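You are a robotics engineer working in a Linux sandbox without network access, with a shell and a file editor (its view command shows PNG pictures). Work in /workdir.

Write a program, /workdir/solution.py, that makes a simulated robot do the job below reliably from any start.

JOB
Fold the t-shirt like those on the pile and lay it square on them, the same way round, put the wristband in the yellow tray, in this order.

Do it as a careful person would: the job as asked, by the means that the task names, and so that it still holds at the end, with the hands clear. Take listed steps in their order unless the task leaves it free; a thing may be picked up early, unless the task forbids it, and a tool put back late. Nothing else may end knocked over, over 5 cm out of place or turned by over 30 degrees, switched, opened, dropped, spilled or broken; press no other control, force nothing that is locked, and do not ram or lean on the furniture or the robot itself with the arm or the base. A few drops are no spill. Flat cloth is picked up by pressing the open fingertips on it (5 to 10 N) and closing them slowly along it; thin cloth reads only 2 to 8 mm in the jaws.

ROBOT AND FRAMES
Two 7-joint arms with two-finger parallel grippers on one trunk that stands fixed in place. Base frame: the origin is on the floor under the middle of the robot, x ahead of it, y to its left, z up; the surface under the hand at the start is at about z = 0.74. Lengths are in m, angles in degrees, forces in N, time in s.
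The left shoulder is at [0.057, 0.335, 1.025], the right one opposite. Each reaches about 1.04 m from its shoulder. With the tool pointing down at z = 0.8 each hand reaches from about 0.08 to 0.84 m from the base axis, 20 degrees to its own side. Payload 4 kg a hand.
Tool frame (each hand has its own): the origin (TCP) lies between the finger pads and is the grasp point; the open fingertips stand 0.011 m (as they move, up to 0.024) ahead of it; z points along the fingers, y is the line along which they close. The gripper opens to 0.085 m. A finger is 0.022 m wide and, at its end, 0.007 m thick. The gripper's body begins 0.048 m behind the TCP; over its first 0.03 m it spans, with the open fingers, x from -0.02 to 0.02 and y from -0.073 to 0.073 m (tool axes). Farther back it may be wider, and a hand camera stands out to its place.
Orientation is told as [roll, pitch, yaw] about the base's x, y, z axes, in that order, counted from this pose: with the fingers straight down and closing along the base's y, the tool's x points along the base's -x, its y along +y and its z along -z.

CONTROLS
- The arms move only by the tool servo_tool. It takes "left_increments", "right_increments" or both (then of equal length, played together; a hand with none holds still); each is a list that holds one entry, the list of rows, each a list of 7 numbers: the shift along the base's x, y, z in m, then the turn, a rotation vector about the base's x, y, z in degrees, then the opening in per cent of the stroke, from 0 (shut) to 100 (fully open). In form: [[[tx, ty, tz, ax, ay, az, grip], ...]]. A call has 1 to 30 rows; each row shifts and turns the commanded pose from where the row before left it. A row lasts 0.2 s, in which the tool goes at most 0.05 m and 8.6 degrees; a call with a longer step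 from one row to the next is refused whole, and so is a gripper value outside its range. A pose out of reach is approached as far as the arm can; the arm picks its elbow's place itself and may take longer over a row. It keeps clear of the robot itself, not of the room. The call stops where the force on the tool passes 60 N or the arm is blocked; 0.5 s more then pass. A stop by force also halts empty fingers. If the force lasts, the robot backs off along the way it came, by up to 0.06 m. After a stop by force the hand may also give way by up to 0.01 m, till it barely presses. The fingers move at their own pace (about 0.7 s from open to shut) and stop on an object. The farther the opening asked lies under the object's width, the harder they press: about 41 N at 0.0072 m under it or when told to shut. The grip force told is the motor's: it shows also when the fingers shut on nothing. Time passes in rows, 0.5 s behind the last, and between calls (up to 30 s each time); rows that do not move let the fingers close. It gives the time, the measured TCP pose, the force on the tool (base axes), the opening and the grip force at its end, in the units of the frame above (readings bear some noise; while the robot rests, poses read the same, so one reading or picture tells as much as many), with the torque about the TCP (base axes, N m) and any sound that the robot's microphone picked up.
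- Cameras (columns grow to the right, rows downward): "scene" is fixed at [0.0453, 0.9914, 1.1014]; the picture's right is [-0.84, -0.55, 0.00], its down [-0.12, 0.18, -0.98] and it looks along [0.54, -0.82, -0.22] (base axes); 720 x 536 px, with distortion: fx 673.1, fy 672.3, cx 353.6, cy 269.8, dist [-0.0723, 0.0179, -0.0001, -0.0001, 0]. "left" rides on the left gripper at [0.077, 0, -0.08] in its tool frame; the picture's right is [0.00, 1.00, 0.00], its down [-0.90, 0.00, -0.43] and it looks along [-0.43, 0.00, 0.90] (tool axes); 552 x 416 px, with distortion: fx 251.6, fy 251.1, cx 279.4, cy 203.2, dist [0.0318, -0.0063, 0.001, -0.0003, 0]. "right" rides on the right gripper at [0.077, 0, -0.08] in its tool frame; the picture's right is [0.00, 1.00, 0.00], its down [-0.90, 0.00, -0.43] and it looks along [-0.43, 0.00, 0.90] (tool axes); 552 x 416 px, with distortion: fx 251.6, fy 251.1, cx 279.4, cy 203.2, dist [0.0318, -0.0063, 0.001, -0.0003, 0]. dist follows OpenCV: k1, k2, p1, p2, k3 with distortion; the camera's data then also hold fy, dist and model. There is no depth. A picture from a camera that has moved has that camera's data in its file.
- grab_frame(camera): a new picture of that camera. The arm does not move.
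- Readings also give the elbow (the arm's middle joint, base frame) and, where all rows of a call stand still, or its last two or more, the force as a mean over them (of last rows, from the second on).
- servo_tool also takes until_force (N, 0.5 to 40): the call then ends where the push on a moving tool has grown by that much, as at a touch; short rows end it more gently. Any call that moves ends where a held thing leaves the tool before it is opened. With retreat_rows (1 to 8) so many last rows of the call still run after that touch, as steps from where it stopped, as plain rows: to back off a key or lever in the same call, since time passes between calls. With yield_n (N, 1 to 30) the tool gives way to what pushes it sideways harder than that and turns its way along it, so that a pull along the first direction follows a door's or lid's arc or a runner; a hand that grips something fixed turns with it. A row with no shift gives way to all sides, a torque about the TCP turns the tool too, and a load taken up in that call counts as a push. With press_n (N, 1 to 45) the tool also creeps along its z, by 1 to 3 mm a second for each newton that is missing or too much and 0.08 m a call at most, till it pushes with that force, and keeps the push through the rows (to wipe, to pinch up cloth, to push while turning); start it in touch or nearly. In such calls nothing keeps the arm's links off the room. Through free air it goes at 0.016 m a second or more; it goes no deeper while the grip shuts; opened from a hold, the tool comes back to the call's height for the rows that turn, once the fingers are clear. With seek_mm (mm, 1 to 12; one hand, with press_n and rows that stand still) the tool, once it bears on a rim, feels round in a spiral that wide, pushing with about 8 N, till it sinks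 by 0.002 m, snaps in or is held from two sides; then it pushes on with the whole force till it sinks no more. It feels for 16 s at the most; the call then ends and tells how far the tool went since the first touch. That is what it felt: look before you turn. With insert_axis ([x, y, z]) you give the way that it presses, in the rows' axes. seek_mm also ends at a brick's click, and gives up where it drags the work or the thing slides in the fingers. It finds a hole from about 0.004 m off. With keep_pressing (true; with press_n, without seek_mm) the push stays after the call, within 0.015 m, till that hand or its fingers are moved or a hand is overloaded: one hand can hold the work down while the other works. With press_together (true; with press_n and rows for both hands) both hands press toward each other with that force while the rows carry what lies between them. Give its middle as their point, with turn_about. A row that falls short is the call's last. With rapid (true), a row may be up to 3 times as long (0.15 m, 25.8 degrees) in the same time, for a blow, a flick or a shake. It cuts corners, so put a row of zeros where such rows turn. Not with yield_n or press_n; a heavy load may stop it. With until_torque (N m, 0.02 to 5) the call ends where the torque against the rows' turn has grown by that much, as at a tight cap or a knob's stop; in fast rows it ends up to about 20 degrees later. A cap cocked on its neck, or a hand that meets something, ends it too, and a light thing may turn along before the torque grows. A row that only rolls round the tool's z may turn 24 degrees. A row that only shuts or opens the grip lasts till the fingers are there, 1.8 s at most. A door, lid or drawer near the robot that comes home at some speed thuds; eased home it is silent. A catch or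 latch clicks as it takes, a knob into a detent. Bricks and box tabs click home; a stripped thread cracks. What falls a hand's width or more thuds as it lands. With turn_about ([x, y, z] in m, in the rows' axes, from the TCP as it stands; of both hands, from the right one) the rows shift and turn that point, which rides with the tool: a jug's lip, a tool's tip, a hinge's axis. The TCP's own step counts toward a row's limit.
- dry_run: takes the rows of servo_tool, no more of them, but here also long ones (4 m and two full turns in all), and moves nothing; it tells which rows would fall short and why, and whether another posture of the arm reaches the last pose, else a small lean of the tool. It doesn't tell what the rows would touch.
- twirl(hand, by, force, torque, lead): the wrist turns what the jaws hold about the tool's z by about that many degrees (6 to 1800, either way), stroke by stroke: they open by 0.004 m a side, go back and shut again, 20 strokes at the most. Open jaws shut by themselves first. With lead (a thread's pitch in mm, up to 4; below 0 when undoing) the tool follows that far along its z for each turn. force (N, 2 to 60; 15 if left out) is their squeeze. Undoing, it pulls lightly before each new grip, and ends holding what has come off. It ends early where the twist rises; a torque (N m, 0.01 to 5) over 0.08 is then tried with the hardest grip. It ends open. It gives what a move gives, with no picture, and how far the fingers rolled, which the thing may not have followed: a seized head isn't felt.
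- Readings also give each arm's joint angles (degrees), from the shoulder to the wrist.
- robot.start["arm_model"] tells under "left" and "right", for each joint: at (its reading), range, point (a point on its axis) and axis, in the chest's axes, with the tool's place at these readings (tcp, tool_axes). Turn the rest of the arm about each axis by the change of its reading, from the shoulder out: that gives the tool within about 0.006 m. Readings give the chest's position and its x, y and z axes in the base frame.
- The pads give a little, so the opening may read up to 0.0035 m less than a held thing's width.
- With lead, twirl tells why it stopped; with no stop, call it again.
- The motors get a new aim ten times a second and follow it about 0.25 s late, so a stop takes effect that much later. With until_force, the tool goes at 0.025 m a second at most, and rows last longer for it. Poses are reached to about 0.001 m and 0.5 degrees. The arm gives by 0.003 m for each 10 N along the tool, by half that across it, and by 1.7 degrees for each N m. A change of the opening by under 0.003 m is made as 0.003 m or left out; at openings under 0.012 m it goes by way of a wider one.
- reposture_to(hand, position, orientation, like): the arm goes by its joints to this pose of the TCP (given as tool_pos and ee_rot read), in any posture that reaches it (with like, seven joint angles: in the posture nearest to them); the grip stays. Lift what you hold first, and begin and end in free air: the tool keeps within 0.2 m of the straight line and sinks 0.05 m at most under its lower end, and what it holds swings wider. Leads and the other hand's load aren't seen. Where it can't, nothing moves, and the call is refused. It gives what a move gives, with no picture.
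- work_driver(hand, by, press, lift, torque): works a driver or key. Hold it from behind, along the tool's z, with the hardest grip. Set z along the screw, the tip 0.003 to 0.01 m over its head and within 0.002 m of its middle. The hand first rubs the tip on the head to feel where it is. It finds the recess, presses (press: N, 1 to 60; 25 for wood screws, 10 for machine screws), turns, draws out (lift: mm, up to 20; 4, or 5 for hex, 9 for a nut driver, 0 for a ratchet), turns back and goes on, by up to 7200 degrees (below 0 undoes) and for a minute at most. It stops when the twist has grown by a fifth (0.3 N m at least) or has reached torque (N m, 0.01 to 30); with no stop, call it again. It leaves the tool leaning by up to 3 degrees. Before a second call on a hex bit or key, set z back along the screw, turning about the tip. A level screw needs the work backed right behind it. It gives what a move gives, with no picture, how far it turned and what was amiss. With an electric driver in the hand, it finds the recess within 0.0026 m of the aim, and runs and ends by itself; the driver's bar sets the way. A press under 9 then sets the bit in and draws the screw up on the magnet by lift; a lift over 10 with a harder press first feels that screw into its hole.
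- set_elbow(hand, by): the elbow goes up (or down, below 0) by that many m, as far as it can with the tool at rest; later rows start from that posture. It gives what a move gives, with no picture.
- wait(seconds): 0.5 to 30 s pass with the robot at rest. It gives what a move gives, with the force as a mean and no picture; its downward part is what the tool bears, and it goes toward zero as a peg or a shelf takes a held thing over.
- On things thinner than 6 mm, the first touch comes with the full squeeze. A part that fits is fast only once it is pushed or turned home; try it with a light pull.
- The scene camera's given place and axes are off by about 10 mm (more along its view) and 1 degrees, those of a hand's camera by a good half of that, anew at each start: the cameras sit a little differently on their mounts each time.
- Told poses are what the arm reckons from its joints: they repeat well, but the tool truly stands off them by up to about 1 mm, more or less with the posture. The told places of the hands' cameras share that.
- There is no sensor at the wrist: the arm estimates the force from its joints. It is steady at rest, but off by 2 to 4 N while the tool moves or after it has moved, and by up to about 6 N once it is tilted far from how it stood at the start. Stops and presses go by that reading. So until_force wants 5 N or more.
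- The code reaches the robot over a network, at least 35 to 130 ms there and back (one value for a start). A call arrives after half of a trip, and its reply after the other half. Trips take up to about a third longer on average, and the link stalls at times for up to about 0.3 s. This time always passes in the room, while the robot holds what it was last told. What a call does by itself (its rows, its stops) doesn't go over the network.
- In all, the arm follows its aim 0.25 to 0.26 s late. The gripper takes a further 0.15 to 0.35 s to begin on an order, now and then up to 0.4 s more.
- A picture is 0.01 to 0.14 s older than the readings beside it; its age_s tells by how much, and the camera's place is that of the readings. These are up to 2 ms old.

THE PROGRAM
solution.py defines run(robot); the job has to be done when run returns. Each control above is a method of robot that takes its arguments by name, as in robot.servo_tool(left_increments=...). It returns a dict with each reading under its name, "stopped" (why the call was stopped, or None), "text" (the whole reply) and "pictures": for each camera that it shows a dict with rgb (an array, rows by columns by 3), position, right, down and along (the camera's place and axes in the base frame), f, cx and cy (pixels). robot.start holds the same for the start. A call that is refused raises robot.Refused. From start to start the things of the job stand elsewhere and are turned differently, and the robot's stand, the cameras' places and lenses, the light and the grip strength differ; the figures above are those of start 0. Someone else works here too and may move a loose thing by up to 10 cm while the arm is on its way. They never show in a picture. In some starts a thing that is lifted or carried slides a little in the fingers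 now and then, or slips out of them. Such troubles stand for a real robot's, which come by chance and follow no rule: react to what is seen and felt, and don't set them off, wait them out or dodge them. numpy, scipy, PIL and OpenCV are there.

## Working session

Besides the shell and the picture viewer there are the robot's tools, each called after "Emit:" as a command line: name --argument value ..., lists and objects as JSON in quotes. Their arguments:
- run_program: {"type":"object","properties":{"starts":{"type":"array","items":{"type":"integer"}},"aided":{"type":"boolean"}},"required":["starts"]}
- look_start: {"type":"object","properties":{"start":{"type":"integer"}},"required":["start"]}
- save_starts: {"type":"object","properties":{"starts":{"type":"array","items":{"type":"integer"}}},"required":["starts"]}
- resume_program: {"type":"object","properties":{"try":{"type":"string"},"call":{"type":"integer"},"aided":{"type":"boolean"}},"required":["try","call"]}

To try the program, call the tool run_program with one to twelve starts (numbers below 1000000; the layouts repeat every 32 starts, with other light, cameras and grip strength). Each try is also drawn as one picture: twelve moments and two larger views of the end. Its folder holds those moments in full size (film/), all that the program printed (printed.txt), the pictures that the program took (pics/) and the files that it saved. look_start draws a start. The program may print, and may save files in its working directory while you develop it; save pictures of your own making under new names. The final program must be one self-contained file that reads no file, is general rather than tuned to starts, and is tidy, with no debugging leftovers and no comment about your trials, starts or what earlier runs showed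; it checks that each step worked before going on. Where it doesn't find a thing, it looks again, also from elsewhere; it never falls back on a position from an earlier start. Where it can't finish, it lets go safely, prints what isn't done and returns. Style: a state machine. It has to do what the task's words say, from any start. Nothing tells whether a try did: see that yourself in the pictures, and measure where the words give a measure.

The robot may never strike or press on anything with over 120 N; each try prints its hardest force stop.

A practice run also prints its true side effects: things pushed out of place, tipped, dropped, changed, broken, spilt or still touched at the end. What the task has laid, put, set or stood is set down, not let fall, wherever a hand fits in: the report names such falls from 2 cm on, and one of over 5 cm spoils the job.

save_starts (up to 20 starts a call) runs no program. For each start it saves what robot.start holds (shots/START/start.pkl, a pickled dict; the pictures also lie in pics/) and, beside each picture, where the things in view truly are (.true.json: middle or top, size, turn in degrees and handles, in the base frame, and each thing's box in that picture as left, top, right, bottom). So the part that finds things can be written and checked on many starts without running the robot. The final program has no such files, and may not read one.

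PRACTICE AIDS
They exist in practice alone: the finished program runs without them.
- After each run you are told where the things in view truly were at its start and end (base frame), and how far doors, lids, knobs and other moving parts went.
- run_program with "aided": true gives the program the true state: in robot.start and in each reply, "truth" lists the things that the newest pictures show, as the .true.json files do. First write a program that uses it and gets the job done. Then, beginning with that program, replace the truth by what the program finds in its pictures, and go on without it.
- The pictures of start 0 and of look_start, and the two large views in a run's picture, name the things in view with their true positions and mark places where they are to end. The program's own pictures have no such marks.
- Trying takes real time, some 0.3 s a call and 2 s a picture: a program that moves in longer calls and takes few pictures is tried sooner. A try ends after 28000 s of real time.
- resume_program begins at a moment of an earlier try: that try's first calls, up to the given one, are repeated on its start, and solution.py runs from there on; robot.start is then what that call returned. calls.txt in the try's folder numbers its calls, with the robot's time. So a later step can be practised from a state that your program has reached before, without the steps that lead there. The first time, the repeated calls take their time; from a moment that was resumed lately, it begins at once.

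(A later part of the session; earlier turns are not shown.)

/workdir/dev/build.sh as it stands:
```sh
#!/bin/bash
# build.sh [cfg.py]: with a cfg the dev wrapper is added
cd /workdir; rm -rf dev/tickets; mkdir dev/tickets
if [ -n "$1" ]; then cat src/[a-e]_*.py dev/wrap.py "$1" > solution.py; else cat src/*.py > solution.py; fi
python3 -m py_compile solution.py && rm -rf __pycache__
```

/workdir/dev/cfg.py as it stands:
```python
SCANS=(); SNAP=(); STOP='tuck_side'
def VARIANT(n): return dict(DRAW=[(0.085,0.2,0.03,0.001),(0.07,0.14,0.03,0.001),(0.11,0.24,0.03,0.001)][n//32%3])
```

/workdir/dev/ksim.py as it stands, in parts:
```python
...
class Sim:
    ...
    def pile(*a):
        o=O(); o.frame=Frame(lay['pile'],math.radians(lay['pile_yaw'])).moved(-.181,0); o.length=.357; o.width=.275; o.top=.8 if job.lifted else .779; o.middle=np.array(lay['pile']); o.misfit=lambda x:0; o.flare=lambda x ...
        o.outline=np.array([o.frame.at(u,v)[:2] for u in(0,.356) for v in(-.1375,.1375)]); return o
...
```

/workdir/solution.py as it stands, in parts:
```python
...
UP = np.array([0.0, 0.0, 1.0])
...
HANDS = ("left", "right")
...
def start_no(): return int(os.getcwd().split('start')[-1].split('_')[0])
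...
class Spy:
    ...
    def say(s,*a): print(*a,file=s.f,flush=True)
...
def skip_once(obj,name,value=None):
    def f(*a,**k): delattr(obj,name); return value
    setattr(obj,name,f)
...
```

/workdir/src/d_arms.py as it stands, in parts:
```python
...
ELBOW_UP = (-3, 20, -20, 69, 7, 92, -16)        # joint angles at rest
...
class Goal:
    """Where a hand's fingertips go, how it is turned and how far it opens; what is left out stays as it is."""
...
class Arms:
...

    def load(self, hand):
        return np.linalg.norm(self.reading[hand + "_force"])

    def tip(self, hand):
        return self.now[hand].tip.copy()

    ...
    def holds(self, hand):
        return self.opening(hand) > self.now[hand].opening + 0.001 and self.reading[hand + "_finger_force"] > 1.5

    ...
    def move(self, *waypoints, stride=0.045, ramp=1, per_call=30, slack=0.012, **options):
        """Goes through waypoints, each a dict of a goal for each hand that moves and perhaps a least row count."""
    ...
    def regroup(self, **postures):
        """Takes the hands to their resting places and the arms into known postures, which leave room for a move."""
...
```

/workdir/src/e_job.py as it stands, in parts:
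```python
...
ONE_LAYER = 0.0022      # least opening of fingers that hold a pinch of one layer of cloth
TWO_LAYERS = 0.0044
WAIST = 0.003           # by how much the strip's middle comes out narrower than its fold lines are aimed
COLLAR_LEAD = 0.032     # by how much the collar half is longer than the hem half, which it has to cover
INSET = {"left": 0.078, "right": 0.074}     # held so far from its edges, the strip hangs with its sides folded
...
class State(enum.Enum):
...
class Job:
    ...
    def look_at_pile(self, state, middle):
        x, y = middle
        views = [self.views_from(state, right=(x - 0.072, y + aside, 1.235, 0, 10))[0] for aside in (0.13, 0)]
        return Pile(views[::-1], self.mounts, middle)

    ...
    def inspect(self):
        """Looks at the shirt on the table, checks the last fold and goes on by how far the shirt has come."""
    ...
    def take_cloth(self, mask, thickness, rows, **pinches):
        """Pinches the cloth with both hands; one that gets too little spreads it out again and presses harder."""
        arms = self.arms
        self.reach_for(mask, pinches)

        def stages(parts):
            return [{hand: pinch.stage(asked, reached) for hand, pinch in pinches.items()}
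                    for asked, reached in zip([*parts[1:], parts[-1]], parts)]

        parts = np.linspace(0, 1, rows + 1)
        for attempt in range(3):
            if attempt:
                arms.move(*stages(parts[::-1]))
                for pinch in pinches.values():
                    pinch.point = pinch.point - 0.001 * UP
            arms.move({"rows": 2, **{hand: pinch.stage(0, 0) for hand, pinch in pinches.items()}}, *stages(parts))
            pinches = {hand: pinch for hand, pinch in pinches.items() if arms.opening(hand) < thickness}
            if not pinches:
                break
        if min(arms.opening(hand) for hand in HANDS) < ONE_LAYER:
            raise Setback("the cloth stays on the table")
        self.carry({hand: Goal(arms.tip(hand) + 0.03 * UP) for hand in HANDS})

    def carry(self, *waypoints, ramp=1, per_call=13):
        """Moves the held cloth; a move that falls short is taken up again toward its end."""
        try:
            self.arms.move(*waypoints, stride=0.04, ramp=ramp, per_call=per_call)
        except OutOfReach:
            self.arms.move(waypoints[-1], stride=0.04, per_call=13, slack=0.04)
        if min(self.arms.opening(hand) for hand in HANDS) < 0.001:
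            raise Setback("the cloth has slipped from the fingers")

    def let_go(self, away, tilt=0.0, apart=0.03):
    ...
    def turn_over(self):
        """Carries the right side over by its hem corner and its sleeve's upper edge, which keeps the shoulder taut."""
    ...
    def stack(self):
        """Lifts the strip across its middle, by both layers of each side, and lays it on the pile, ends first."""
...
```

```bash
cd /workdir && sed -n 20,30p runs/048_start1061/calls.txt | cut -c1-200; sed -n 72,82p runs/048_start1071/calls.txt | cut -c1-200
```

```text
20 48.4 s servo_tool
21 48.5 s grab_frame
22 48.7 s grab_frame
23 51.2 s servo_tool
24 53.5 s servo_tool
25 54.5 s servo_tool
26 55.8 s servo_tool
27 57.0 s wait
28 57.8 s servo_tool
29 63.2 s servo_tool
30 65.5 s servo_tool
72 132.0 s servo_tool
73 132.1 s grab_frame
74 132.2 s grab_frame
75 134.6 s servo_tool
76 143.4 s servo_tool
77 144.9 s servo_tool
78 148.4 s servo_tool
79 149.5 s wait
80 151.6 s servo_tool
81 155.7 s servo_tool
82 157.5 s servo_tool
```

```bash
cd /workdir && python3 - <<'E'
import re
p='src/e_job.py'; s=open(p).read()
s=s.replace('''        self.carry({hand: Goal(arms.tip(hand) + 0.03 * UP) for hand in HANDS})

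    def carry(''','''        self.carry({hand: Goal(arms.tip(hand) + 0.03 * UP) for hand in HANDS})
        self.firm_up()

    def firm_up(self):
        """Fingers that have stopped early on the soft cloth hold it weakly; a new order to shut makes them press."""
        for _ in range(2):
            weak = [hand for hand in HANDS if self.arms.squeeze(hand) < FIRM]
            for opening in (0.0035, 0.0):
                self.arms.move({hand: Goal(opening=opening) for hand in weak})

    def carry(''')
s=s.replace('''TWO_LAYERS = 0.0044
''','''TWO_LAYERS = 0.0044
FIRM = 12.0             # least squeeze with which cloth is carried
''')
open(p,'w').write(s)
p='src/d_arms.py'; s=open(p).read()
s=s.replace('''    def load(self, hand):''','''    def squeeze(self, hand):
        return self.reading[hand + "_finger_force"]

    def load(self, hand):''')
s=s.replace('''and self.reading[hand + "_finger_force"] > 1.5''','''and self.squeeze(hand) > 1.5''')
open(p,'w').write(s)
E
cat > /tmp/e.py <<'E'
def experiment(job,spy):
    spy.tag='x'; arms=job.arms
    for h in HANDS: arms.now[h].opening=0.0
    def take(*a,**k): job.firm_up()
    job.take_cloth=take
    skip_once(arms,'regroup')
    if start_no()==1071:
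        skip_once(job,'look_at_pile',job.pile); skip_once(job,'touch_pile',0.7778)
        job.stack(); arms.regroup(left=ELBOW_UP,right=ELBOW_UP); job.look_at_pile(State.CHECK_PILE,job.pile.middle)
    else:
        job.turn_over(); spy.say(job.inspect())
E
python3 dev/mk_res.py /tmp/e.py 048_start1071:16 048_start1061 && python3 -m py_compile solution.py; grep -h -A2 "stack n=" runs/03[34]*/trace.txt | grep " o 0.00[2-9]" | awk '{for(i=1;i<=NF;i++) if($i=="o") print $(i+1),int($(i+2))}' | sort | uniq -c | head -70
```

```text
      5 0.0049 35
      2 0.0049 36
      1 0.0052 35
      2 0.0052 36
      1 0.0052 41
      2 0.0053 42
      1 0.0059 18
      5 0.0059 27
      1 0.0059 28
      1 0.006 16
      5 0.006 17
      1 0.006 18
      2 0.006 21
      1 0.006 22
      2 0.006 26
      9 0.006 27
      2 0.006 28
      4 0.0061 16
      2 0.0061 17
      1 0.0061 18
      7 0.0061 25
      1 0.0063 28
      5 0.0063 9
      1 0.0064 15
      5 0.0064 16
      3 0.0064 17
      8 0.0064 18
      2 0.0064 19
      4 0.0064 20
      2 0.0064 21
      2 0.0064 22
      2 0.0064 23
      8 0.0064 24
      3 0.0064 28
      3 0.0064 29
      7 0.0064 30
      1 0.0065 12
      5 0.0065 13
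      9 0.0065 21
      1 0.0065 22
      2 0.0067 10
      3 0.0067 11
      6 0.0067 12
      1 0.0067 18
      6 0.0067 19
      4 0.0067 20
     11 0.0067 21
      5 0.0067 22
      2 0.0067 24
      2 0.0067 25
      1 0.0067 29
      1 0.0067 31
      1 0.0067 9
      4 0.0068 20
      4 0.0068 21
      5 0.0068 22
      2 0.0068 24
      5 0.0068 25
      1 0.0068 9
      1 0.007 10
      2 0.0072 12
      6 0.0072 13
      5 0.0072 14
      3 0.0072 17
      5 0.0072 18
      3 0.0072 20
      4 0.0072 21
      7 0.0072 22
      4 0.0072 23
      1 0.0073 10
```

Emit:
resume_program --try "048_start1071" --call 77

```text
start 1071: the program ran to its end; ended at 175 s after 17 calls; force stops 0; side effects: none; picture: runs/054_start1071/film.png
truly, at the start (base frame, m): blue antistatic t-shirt middle [0.608, 0.154, 0.742], its own corners (two of the hem, then the upper outer ends) [[0.232, -0.081, 0.742], [0.25, 0.416, 0.742], [0.804, 0.51, 0.741], [0.777, -0.214, 0.741]], the middle of its top edge [0.921, 0.143, 0.742], 100% lying open; wristband middle [0.648, 0.542, 0.75], turned -146.0 degrees; yellow tray top [0.695, -0.36, 0.744], turned -90.0 degrees; folded blue t-shirt middle [0.427, -0.416, 0.769], turned -89.0 degrees; yellow tray middle [0.695, -0.36, 0.752], turned -90.0 degrees; folded blue t-shirt middle [0.445, -0.423, 0.749], turned -91.0 degrees
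truly, at the end (base frame, m): blue antistatic t-shirt middle [0.416, -0.417, 0.792], its own corners (two of the hem, then the upper outer ends) [[0.555, -0.35, 0.787], [0.58, -0.518, 0.797], [0.495, -0.441, 0.784], [0.512, -0.431, 0.799]], the middle of its top edge [0.588, -0.433, 0.781], 29% lying open; wristband middle [0.648, 0.542, 0.75], turned -146.0 degrees; yellow tray top [0.695, -0.36, 0.744], turned -90.0 degrees
```

```bash
cd /workdir && cut -c1-170 runs/054_start1071/trace.txt | head -40
```

```text
#1/1 x n=1 t=146.4 wall=17  
     r [0.5499, -0.0978, 0.7942] F [1.2, 0.5, -1.6] o 0.0068 22.0 [  30   47    9   85   -9   49 -110]
#2/2 x n=1 t=147.2 wall=25  
     r [0.5499, -0.0978, 0.7943] F [1.1, 0.5, -1.5] o 0.0068 22.3 [  30   47    9   85   -9   49 -110]
#3/3 x n=14 t=150.7 wall=72  
     l [0.5536, 0.0389, 1.1862] F [0.9, -11.5, -2.5] o 0.0065 22.2 [  3  39 -51  38  13  99  53]
     r [0.548, -0.1082, 1.1881] F [2.1, 10.0, -0.1] o 0.0068 22.2 [  28   36   12   29   -9  115 -113]
#4/4 x n=14 t=154.2 wall=111  
     l [0.6153, -0.3317, 1.1808] F [-0.1, -5.5, -1.4] o 0.0065 21.9 [ 37  54 -41  25  24  55  33]
     r [0.6227, -0.4846, 1.1876] F [1.5, 6.1, -0.8] o 0.0068 21.8 [-12  39  14  24 -10 110 -70]
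#5/5 x n=8 t=156.4 wall=134  
     l [0.6117, -0.3321, 1.1399] F [1.3, -7.0, 0.5] o 0.0065 21.3 [ 37  56 -40  25  23  57  34]
     r [0.6189, -0.4845, 1.1453] F [1.3, 6.0, -0.4] o 0.0068 22.0 [-12  43  14  25 -10 112 -70]
#6/6 x n=4 t=158.1 wall=152  
     l [0.5139, -0.3356, 1.044] F [0.5, -7.5, 0.1] o 0.0059 21.3 [ 43  59 -41  26  25  70  29]
     r [0.5188, -0.486, 1.044] F [1.7, 7.8, -0.4] o 0.0068 22.1 [-10  25  14  76  -6  80 -64]
#7/7 x n=9 t=160.5 wall=180  
     l [0.2836, -0.3425, 0.825] F [0.7, -8.7, 1.5] o 0.0065 21.1 [ 53  57 -32  70  30  39   1]
     r [0.2844, -0.4918, 0.8224] F [2.1, 8.5, 0.8] o 0.0068 21.6 [-26  21  13 135 -11  25 -40]
#8/8 x n=2 t=161.5 wall=191  
     l [0.283, -0.3465, 0.8213] F [-0.5, -1.3, 3.1] o 0.0065 21.8 [ 54  58 -32  68  30  40   2]
     r [0.2843, -0.4871, 0.8228] F [1.5, 1.9, -0.5] o 0.0068 21.7 [-25  20  13 136 -11  24 -41]
#9/9 x n=5 t=164.6 wall=215  
     l [0.2385, -0.347, 0.8842] F [-0.3, 0.9, 0.9] o 0.0304 0.1 [ 48  59 -44  62  19  52   8]
     r [0.241, -0.4883, 0.8857] F [1.1, 0.1, 0.1] o 0.0295 0.0 [-12  16  23 127   4  51 -57]
#10/10 x n=5 t=166.3 wall=217  
     l [0.3181, -0.1964, 0.9646] F [2.3, 0.2, -1.9] o 0.0304 0.0 [ 23  46 -54  78  14  57  17]
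     r [0.3214, -0.4877, 0.9455] F [0.9, -1.3, 1.0] o 0.0295 0.1 [ -8  17  21 109   2  68 -61]
#11/11 x n=12 t=169.8 wall=220  
     l [0.5003, 0.2499, 1.1246] F [0.7, -0.6, 0.1] o 0.0 29.6 [ -8  21 -29  69  10  92 -19]
     r [0.4997, -0.2486, 1.1246] F [1.1, 0.3, -1.2] o 0.0 29.6 [  8  18  -3  70   1  92 -11]
#12/12 x n=-1 t=171.3 wall=221  
     r [0.5005, -0.2499, 1.124] F [1.8, 0.1, -1.2] o 0.0 29.2 [ -2  20 -19  70   6  92 -16]
#13/13 x n=1 t=172.1 wall=223  
     l [0.5003, 0.2497, 1.1245] F [0.4, -0.8, 0.2] o 0.0 29.7 [ -8  21 -29  69  10  92 -19]
     r [0.5004, -0.2495, 1.1253] F [1.6, 0.6, -0.8] o 0.0 29.1 [ -2  20 -19  69   6  93 -16]
#14/14 x n=5 t=173.7 wall=224  
     r [0.348, -0.2872, 1.2592] F [1.5, 0.6, -1.5] o 0.0 29.1 [ -9  -7 -15  74  -1 103  -6]
#16/16 x n=3 t=175.0 wall=227  
     r [0.3484, -0.4167, 1.2601] F [1.1, 0.9, -0.9] o 0.0 29.5 [-18  -5   3  73  -4 104  19]
```

View /workdir/runs/054_start1071/film.png

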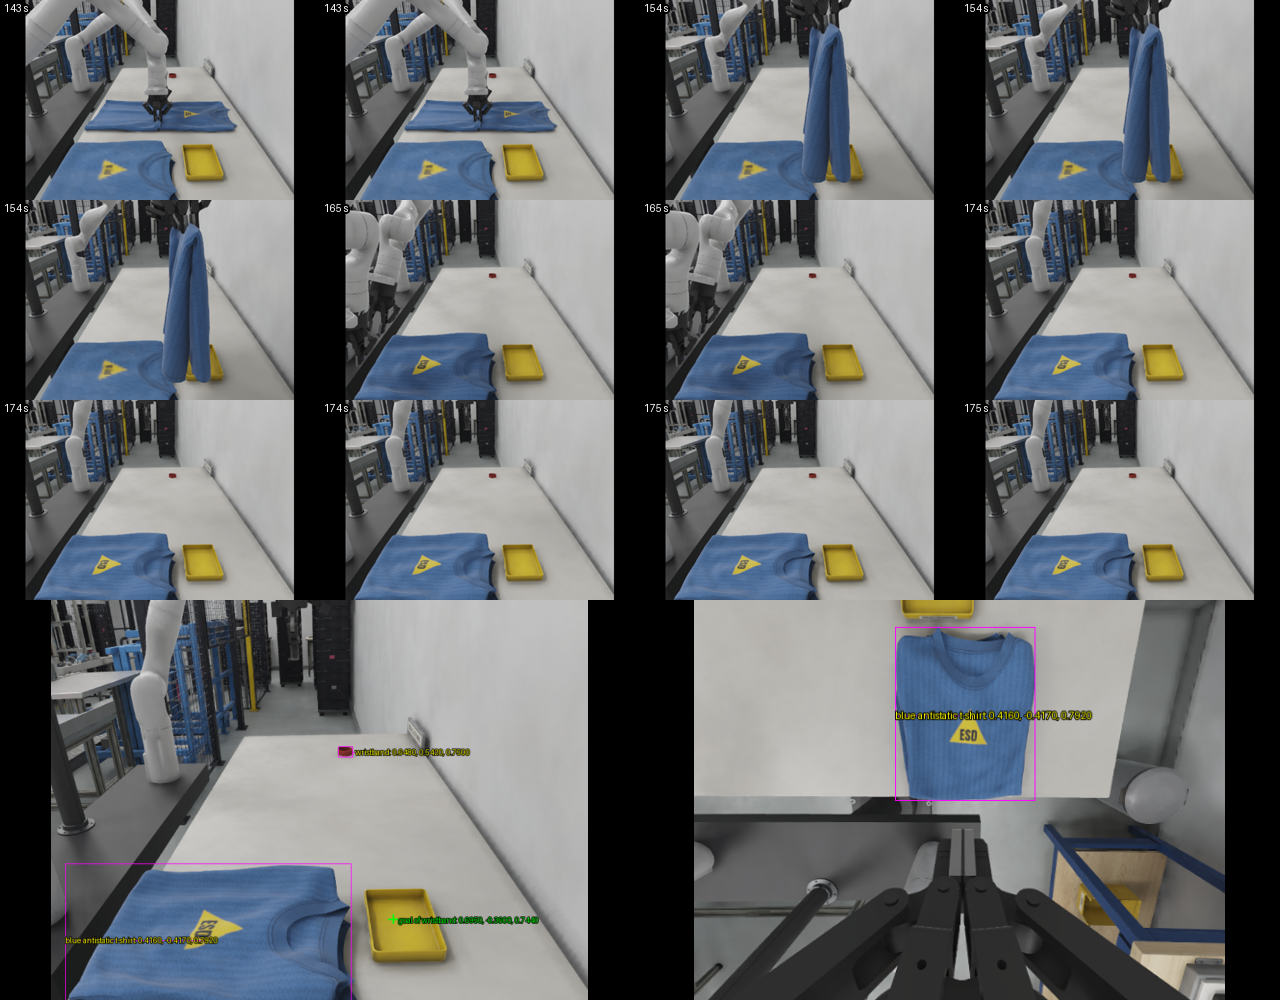

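Emit:
resume_program --try "048_start1061" --call 25

```text
start 1061: the program ran to its end; ended at 93 s after 18 calls; force stops 0; side effects: none; picture: runs/055_start1061/film.png
truly, at the start (base frame, m): blue antistatic t-shirt middle [0.571, 0.05, 0.742], its own corners (two of the hem, then the upper outer ends) [[0.201, -0.194, 0.742], [0.207, 0.303, 0.742], [0.758, 0.41, 0.742], [0.749, -0.314, 0.741]], the middle of its top edge [0.882, 0.046, 0.742], 100% lying open; wristband middle [0.722, 0.492, 0.75], turned -14.0 degrees; yellow tray top [0.645, -0.46, 0.744], turned -90.0 degrees; yellow tray middle [0.645, -0.46, 0.752], turned -90.0 degrees; folded blue t-shirt middle [0.377, -0.516, 0.769], turned -89.0 degrees; folded blue t-shirt middle [0.395, -0.523, 0.749], turned -91.0 degrees
truly, at the end (base frame, m): blue antistatic t-shirt middle [0.541, 0.018, 0.744], its own corners (two of the hem, then the upper outer ends) [[0.195, 0.227, 0.747], [0.163, -0.055, 0.729], [0.708, 0.063, 0.741], [0.777, 0.209, 0.747]], the middle of its top edge [0.842, -0.046, 0.742], 73% lying open; wristband middle [0.722, 0.492, 0.75], turned -14.0 degrees; yellow tray top [0.645, -0.46, 0.744], turned -90.0 degrees
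```

```bash
cd /workdir && cut -c1-170 runs/055_start1061/trace.txt | head -30
```

```text
#1/1 x n=1 t=55.3 wall=14  
     r [0.7844, -0.2375, 0.7934] F [-1.1, 0.5, -0.2] o 0.0051 3.9 [  0  77 -49  28  52  82 -54]
#2/2 x n=1 t=61.0 wall=143  
     r [0.7844, -0.2374, 0.7933] F [-1.1, 0.5, -0.2] o 0.0051 3.7 [  0  77 -49  28  52  82 -54]
#3/3 x n=1 t=61.8 wall=153  
     r [0.7844, -0.2374, 0.7933] F [-1.1, 0.5, -0.2] o 0.0051 3.9 [  0  77 -49  28  52  82 -54]
#4/4 x n=1 t=67.5 wall=229  
     r [0.7844, -0.2374, 0.7933] F [-1.1, 0.6, -0.3] o 0.0051 3.7 [  0  77 -49  28  52  82 -54]
#5/5 x n=9 t=70.0 wall=277  
     l [0.2078, -0.2077, 1.1397] F [2.1, -1.0, -0.7] o 0.0035 22.1 [ 46  27 -34  63   0  78 -73]
     r [0.7678, -0.3249, 1.1372] F [-0.6, 1.8, -2.0] o 0.0051 3.7 [ -9  52 -59  22  52  94 -11]
#6/6 x n=11 t=72.9 wall=332  
     l [0.2075, 0.0135, 1.0006] F [0.0, -0.7, 0.2] o 0.004 21.5 [ 22   8 -33 110 -12  60 -48]
     r [0.7672, 0.0094, 1.0185] F [0.0, -0.2, -1.2] o 0.0048 3.7 [ 18  62 -54  24  54  80 -24]
#7/7 x n=10 t=75.7 wall=401  
     l [0.2094, 0.1945, 0.7804] F [0.4, 0.7, 0.5] o 0.0035 21.2 [ 20  32 -18 138   8  26 -44]
     r [0.764, 0.2384, 0.7761] F [-1.3, -0.1, 0.9] o 0.0051 4.1 [ 31  84 -50  25  62  43 -24]
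#8/8 x n=4 t=78.7 wall=433  
     l [0.2091, 0.2389, 0.8397] F [0.6, -0.4, 0.6] o 0.0296 0.1 [  8  20 -22 137   5  40 -34]
     r [0.7642, 0.2527, 0.8346] F [-0.8, 1.0, -0.2] o 0.0301 0.0 [ 32  80 -52  25  64  45 -25]
#9/9 x n=2 t=79.7 wall=445  
     l [0.2093, 0.2394, 0.9238] F [0.4, 0.7, 1.4] o 0.0296 0.0 [  3   6 -24 130  -1  60 -27]
     r [0.7629, 0.2519, 0.9159] F [0.6, -1.0, -1.8] o 0.0301 0.1 [ 32  74 -52  25  61  49 -24]
#10/10 x n=14 t=84.4 wall=486  
     l [0.5006, 0.2504, 1.1247] F [0.6, 0.5, 1.7] o 0.0 17.8 [ -1  20 -17  69   6  92 -15]
     r [0.5007, -0.2506, 1.1251] F [1.0, 0.8, 0.2] o 0.0 16.0 [-25  31 -67  68  28  98 -34]
#11/11 x n=-1 t=87.3 wall=501  
     r [0.5003, -0.2498, 1.124] F [-0.7, 1.1, -0.4] o 0.0 15.7 [ -3  20 -20  69   7  92 -16]
#12/12 x n=1 t=88.2 wall=502  
     l [0.5006, 0.2504, 1.1247] F [1.1, 0.7, 0.4] o 0.0 17.8 [ -1  20 -17  69   6  92 -15]
```

```bash
cd /workdir && python3 - <<'E'
p='src/e_job.py'; s=open(p).read()
old=s[s.index('    def firm_up(self):'):s.index('    def carry(self')]
new='''    def firm_up(self):
        """Fingers that have stopped early on the soft cloth hold it weakly; a small step closer sets them going."""
        arms = self.arms
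        for _ in range(2):
            weak = [hand for hand in HANDS if arms.squeeze(hand) < FIRM]
            arms.move({hand: Goal(opening=max(arms.opening(hand) - 0.0036, 0.0012)) for hand in weak})
            arms.move({hand: Goal(opening=0.0) for hand in weak})

'''
s=s.replace(old,new); open(p,'w').write(s)
E
cat > /tmp/e.py <<'E'
def experiment(job,spy):
    spy.tag='x'; arms=job.arms
    for h in HANDS: arms.now[h].opening=0.0
    job.firm_up()
E
python3 dev/mk_res.py /tmp/e.py 048_start1071:16 048_start1061 && python3 -m py_compile solution.py
```

```text
(no output)
```

Emit:
resume_program --try "048_start1061" --call 25

```text
start 1061: the program ran to its end; ended at 77 s after 4 calls; force stops 0; side effects: esd shirt is still touched; picture: runs/056_start1061/film.png
truly, at the start (base frame, m): blue antistatic t-shirt middle [0.571, 0.05, 0.742], its own corners (two of the hem, then the upper outer ends) [[0.201, -0.194, 0.742], [0.207, 0.303, 0.742], [0.758, 0.41, 0.742], [0.749, -0.314, 0.741]], the middle of its top edge [0.882, 0.046, 0.742], 100% lying open; wristband middle [0.722, 0.492, 0.75], turned -14.0 degrees; yellow tray top [0.645, -0.46, 0.744], turned -90.0 degrees; yellow tray middle [0.645, -0.46, 0.752], turned -90.0 degrees; folded blue t-shirt middle [0.377, -0.516, 0.769], turned -89.0 degrees; folded blue t-shirt middle [0.395, -0.523, 0.749], turned -91.0 degrees
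truly, at the end (base frame, m): blue antistatic t-shirt middle [0.573, 0.051, 0.744], its own corners (two of the hem, then the upper outer ends) [[0.202, -0.155, 0.768], [0.206, 0.302, 0.742], [0.758, 0.41, 0.742], [0.784, -0.264, 0.741]], the middle of its top edge [0.882, 0.046, 0.742], 100% lying open; wristband middle [0.722, 0.492, 0.75], turned -14.0 degrees; yellow tray top [0.645, -0.46, 0.744], turned -90.0 degrees; yellow tray middle [0.645, -0.46, 0.752], turned -90.0 degrees; folded blue t-shirt middle [0.377, -0.516, 0.769], turned -89.0 degrees; folded blue t-shirt middle [0.395, -0.523, 0.749], turned -91.0 degrees
```

Emit:
resume_program --try "048_start1071" --call 77

```text
start 1071: the program ran to its end; ended at 148 s after 2 calls; force stops 0; side effects: esd shirt is still touched; picture: runs/057_start1071/film.png
truly, at the start (base frame, m): blue antistatic t-shirt middle [0.608, 0.154, 0.742], its own corners (two of the hem, then the upper outer ends) [[0.232, -0.081, 0.742], [0.25, 0.416, 0.742], [0.804, 0.51, 0.741], [0.777, -0.214, 0.741]], the middle of its top edge [0.921, 0.143, 0.742], 100% lying open; wristband middle [0.648, 0.542, 0.75], turned -146.0 degrees; yellow tray top [0.695, -0.36, 0.744], turned -90.0 degrees; folded blue t-shirt middle [0.427, -0.416, 0.769], turned -89.0 degrees; yellow tray middle [0.695, -0.36, 0.752], turned -90.0 degrees; folded blue t-shirt middle [0.445, -0.423, 0.749], turned -91.0 degrees
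truly, at the end (base frame, m): blue antistatic t-shirt middle [0.587, -0.036, 0.749], its own corners (two of the hem, then the upper outer ends) [[0.27, 0.023, 0.742], [0.238, -0.075, 0.743], [0.731, 0.049, 0.741], [0.755, -0.098, 0.747]], the middle of its top edge [0.872, -0.057, 0.742], 48% lying open; wristband middle [0.648, 0.542, 0.75], turned -146.0 degrees; yellow tray top [0.695, -0.36, 0.744], turned -90.0 degrees; yellow tray middle [0.695, -0.36, 0.752], turned -90.0 degrees; folded blue t-shirt middle [0.427, -0.416, 0.769], turned -89.0 degrees; folded blue t-shirt middle [0.445, -0.423, 0.749], turned -91.0 degrees
```

```bash
cd /workdir && cut -c1-170 runs/056_start1061/trace.txt runs/057_start1071/trace.txt | head -30
```

```text
#1/1 x n=1 t=60.1 wall=43  
     r [0.7844, -0.2374, 0.7933] F [-1.1, 0.5, -0.2] o 0.0051 3.9 [  0  77 -49  28  52  82 -54]
#2/2 x n=1 t=65.8 wall=84  
     r [0.7844, -0.2374, 0.7933] F [-1.2, 0.5, -0.2] o 0.0051 3.7 [  0  77 -49  28  52  82 -54]
#3/3 x n=1 t=71.4 wall=117  
     r [0.7844, -0.2374, 0.7933] F [-1.1, 0.4, -0.2] o 0.0051 3.9 [  0  77 -49  28  52  82 -54]
#4/4 x n=1 t=77.0 wall=157  
     r [0.7844, -0.2374, 0.7933] F [-1.1, 0.4, -0.3] o 0.0051 3.7 [  0  77 -49  28  52  82 -54]
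#1/1 x n=1 t=146.4 wall=27  
     r [0.5498, -0.0977, 0.7943] F [1.1, 0.8, -1.9] o 0.0071 15.8 [  30   47    9   85   -9   49 -110]
#2/2 x n=1 t=147.8 wall=49  
     r [0.5499, -0.0977, 0.7943] F [1.1, 0.7, -1.8] o 0.0065 37.1 [  30   47    9   85   -9   49 -110]
```

```bash
cd /workdir && python3 - <<'E'
p='src/e_job.py'; s=open(p).read()
old=s[s.index('    def firm_up(self):'):s.index('    def carry(self')]
new='''    def firm_up(self):
        """Fingers that have stopped early on the soft cloth hold it weakly; a small step closer sets them going."""
        arms = self.arms
        weak = [hand for hand in HANDS if arms.squeeze(hand) < FIRM]
        arms.move({hand: Goal(opening=max(arms.opening(hand) - 0.0036, AJAR)) for hand in weak})
        arms.move({hand: Goal(opening=0.0) for hand in weak})

'''
s=s.replace(old,new)
s=s.replace('''FIRM = 12.0 ''','''AJAR = 0.00175          # least opening that a gripper does not take for an order to shut
FIRM = 12.0 ''')
open(p,'w').write(s)
E
python3 dev/mk_res.py /tmp/e.py 048_start1071:16 048_start1061 && python3 -m py_compile solution.py
```

```text
(no output)
```

Emit:
resume_program --try "048_start1061" --call 25

```text
start 1061: the program ran to its end; ended at 58 s after 2 calls; force stops 0; side effects: esd shirt is still touched; picture: runs/058_start1061/film.png
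truly, at the start (base frame, m): blue antistatic t-shirt middle [0.571, 0.05, 0.742], its own corners (two of the hem, then the upper outer ends) [[0.201, -0.194, 0.742], [0.207, 0.303, 0.742], [0.758, 0.41, 0.742], [0.749, -0.314, 0.741]], the middle of its top edge [0.882, 0.046, 0.742], 100% lying open; wristband middle [0.722, 0.492, 0.75], turned -14.0 degrees; yellow tray top [0.645, -0.46, 0.744], turned -90.0 degrees; yellow tray middle [0.645, -0.46, 0.752], turned -90.0 degrees; folded blue t-shirt middle [0.377, -0.516, 0.769], turned -89.0 degrees; folded blue t-shirt middle [0.395, -0.523, 0.749], turned -91.0 degrees
truly, at the end (base frame, m): blue antistatic t-shirt middle [0.573, 0.051, 0.744], its own corners (two of the hem, then the upper outer ends) [[0.202, -0.155, 0.768], [0.206, 0.302, 0.742], [0.758, 0.41, 0.742], [0.784, -0.264, 0.742]], the middle of its top edge [0.882, 0.046, 0.742], 100% lying open; wristband middle [0.722, 0.492, 0.75], turned -14.0 degrees; yellow tray top [0.645, -0.46, 0.744], turned -90.0 degrees; yellow tray middle [0.645, -0.46, 0.752], turned -90.0 degrees; folded blue t-shirt middle [0.377, -0.516, 0.769], turned -89.0 degrees; folded blue t-shirt middle [0.395, -0.523, 0.749], turned -91.0 degrees
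```

```bash
cd /workdir && cut -c1-170 runs/058_start1061/trace.txt | head -30
```

```text
#1/1 x n=1 t=56.2 wall=17  
     r [0.7851, -0.2383, 0.7935] F [-1.4, 1.4, -0.6] o 0.0045 9.4 [  0  77 -49  27  52  82 -54]
#2/2 x n=1 t=57.5 wall=30  
     r [0.785, -0.2382, 0.7935] F [-1.5, 1.4, -0.6] o 0.0035 21.8 [  0  77 -49  27  52  82 -54]
```

```bash
cd /workdir && dev/build.sh && awk 'length>120' solution.py; wc -l solution.py; timeout 500 python3 dev/ksim.py 7 14 2>&1 | tail -8; cp solution.py dev/old/clean059.py; cp -r src dev/old/src059
```

```text
1170 solution.py
 7 t223 turn 0.06 w-u lim 7l4 j6 25 P0.21 | tuck 0.14 w-u lim 7l4 j6 0 P0.20 | stac 0.03 c-w lim 4r6 j6 21 P0.21 | pat_ 0.49 w-f lim 18r6 j6 29 P0.32
14 t223 turn 0.06 w-u lim 7l4 j6 25 P0.21 | tuck 0.14 w-u lim 7l4 j6 0 P0.20 | stac 0.03 c-w lim 4r6 j6 21 P0.21 | pat_ 0.49 w-f lim 18r6 j6 29 P0.32
```

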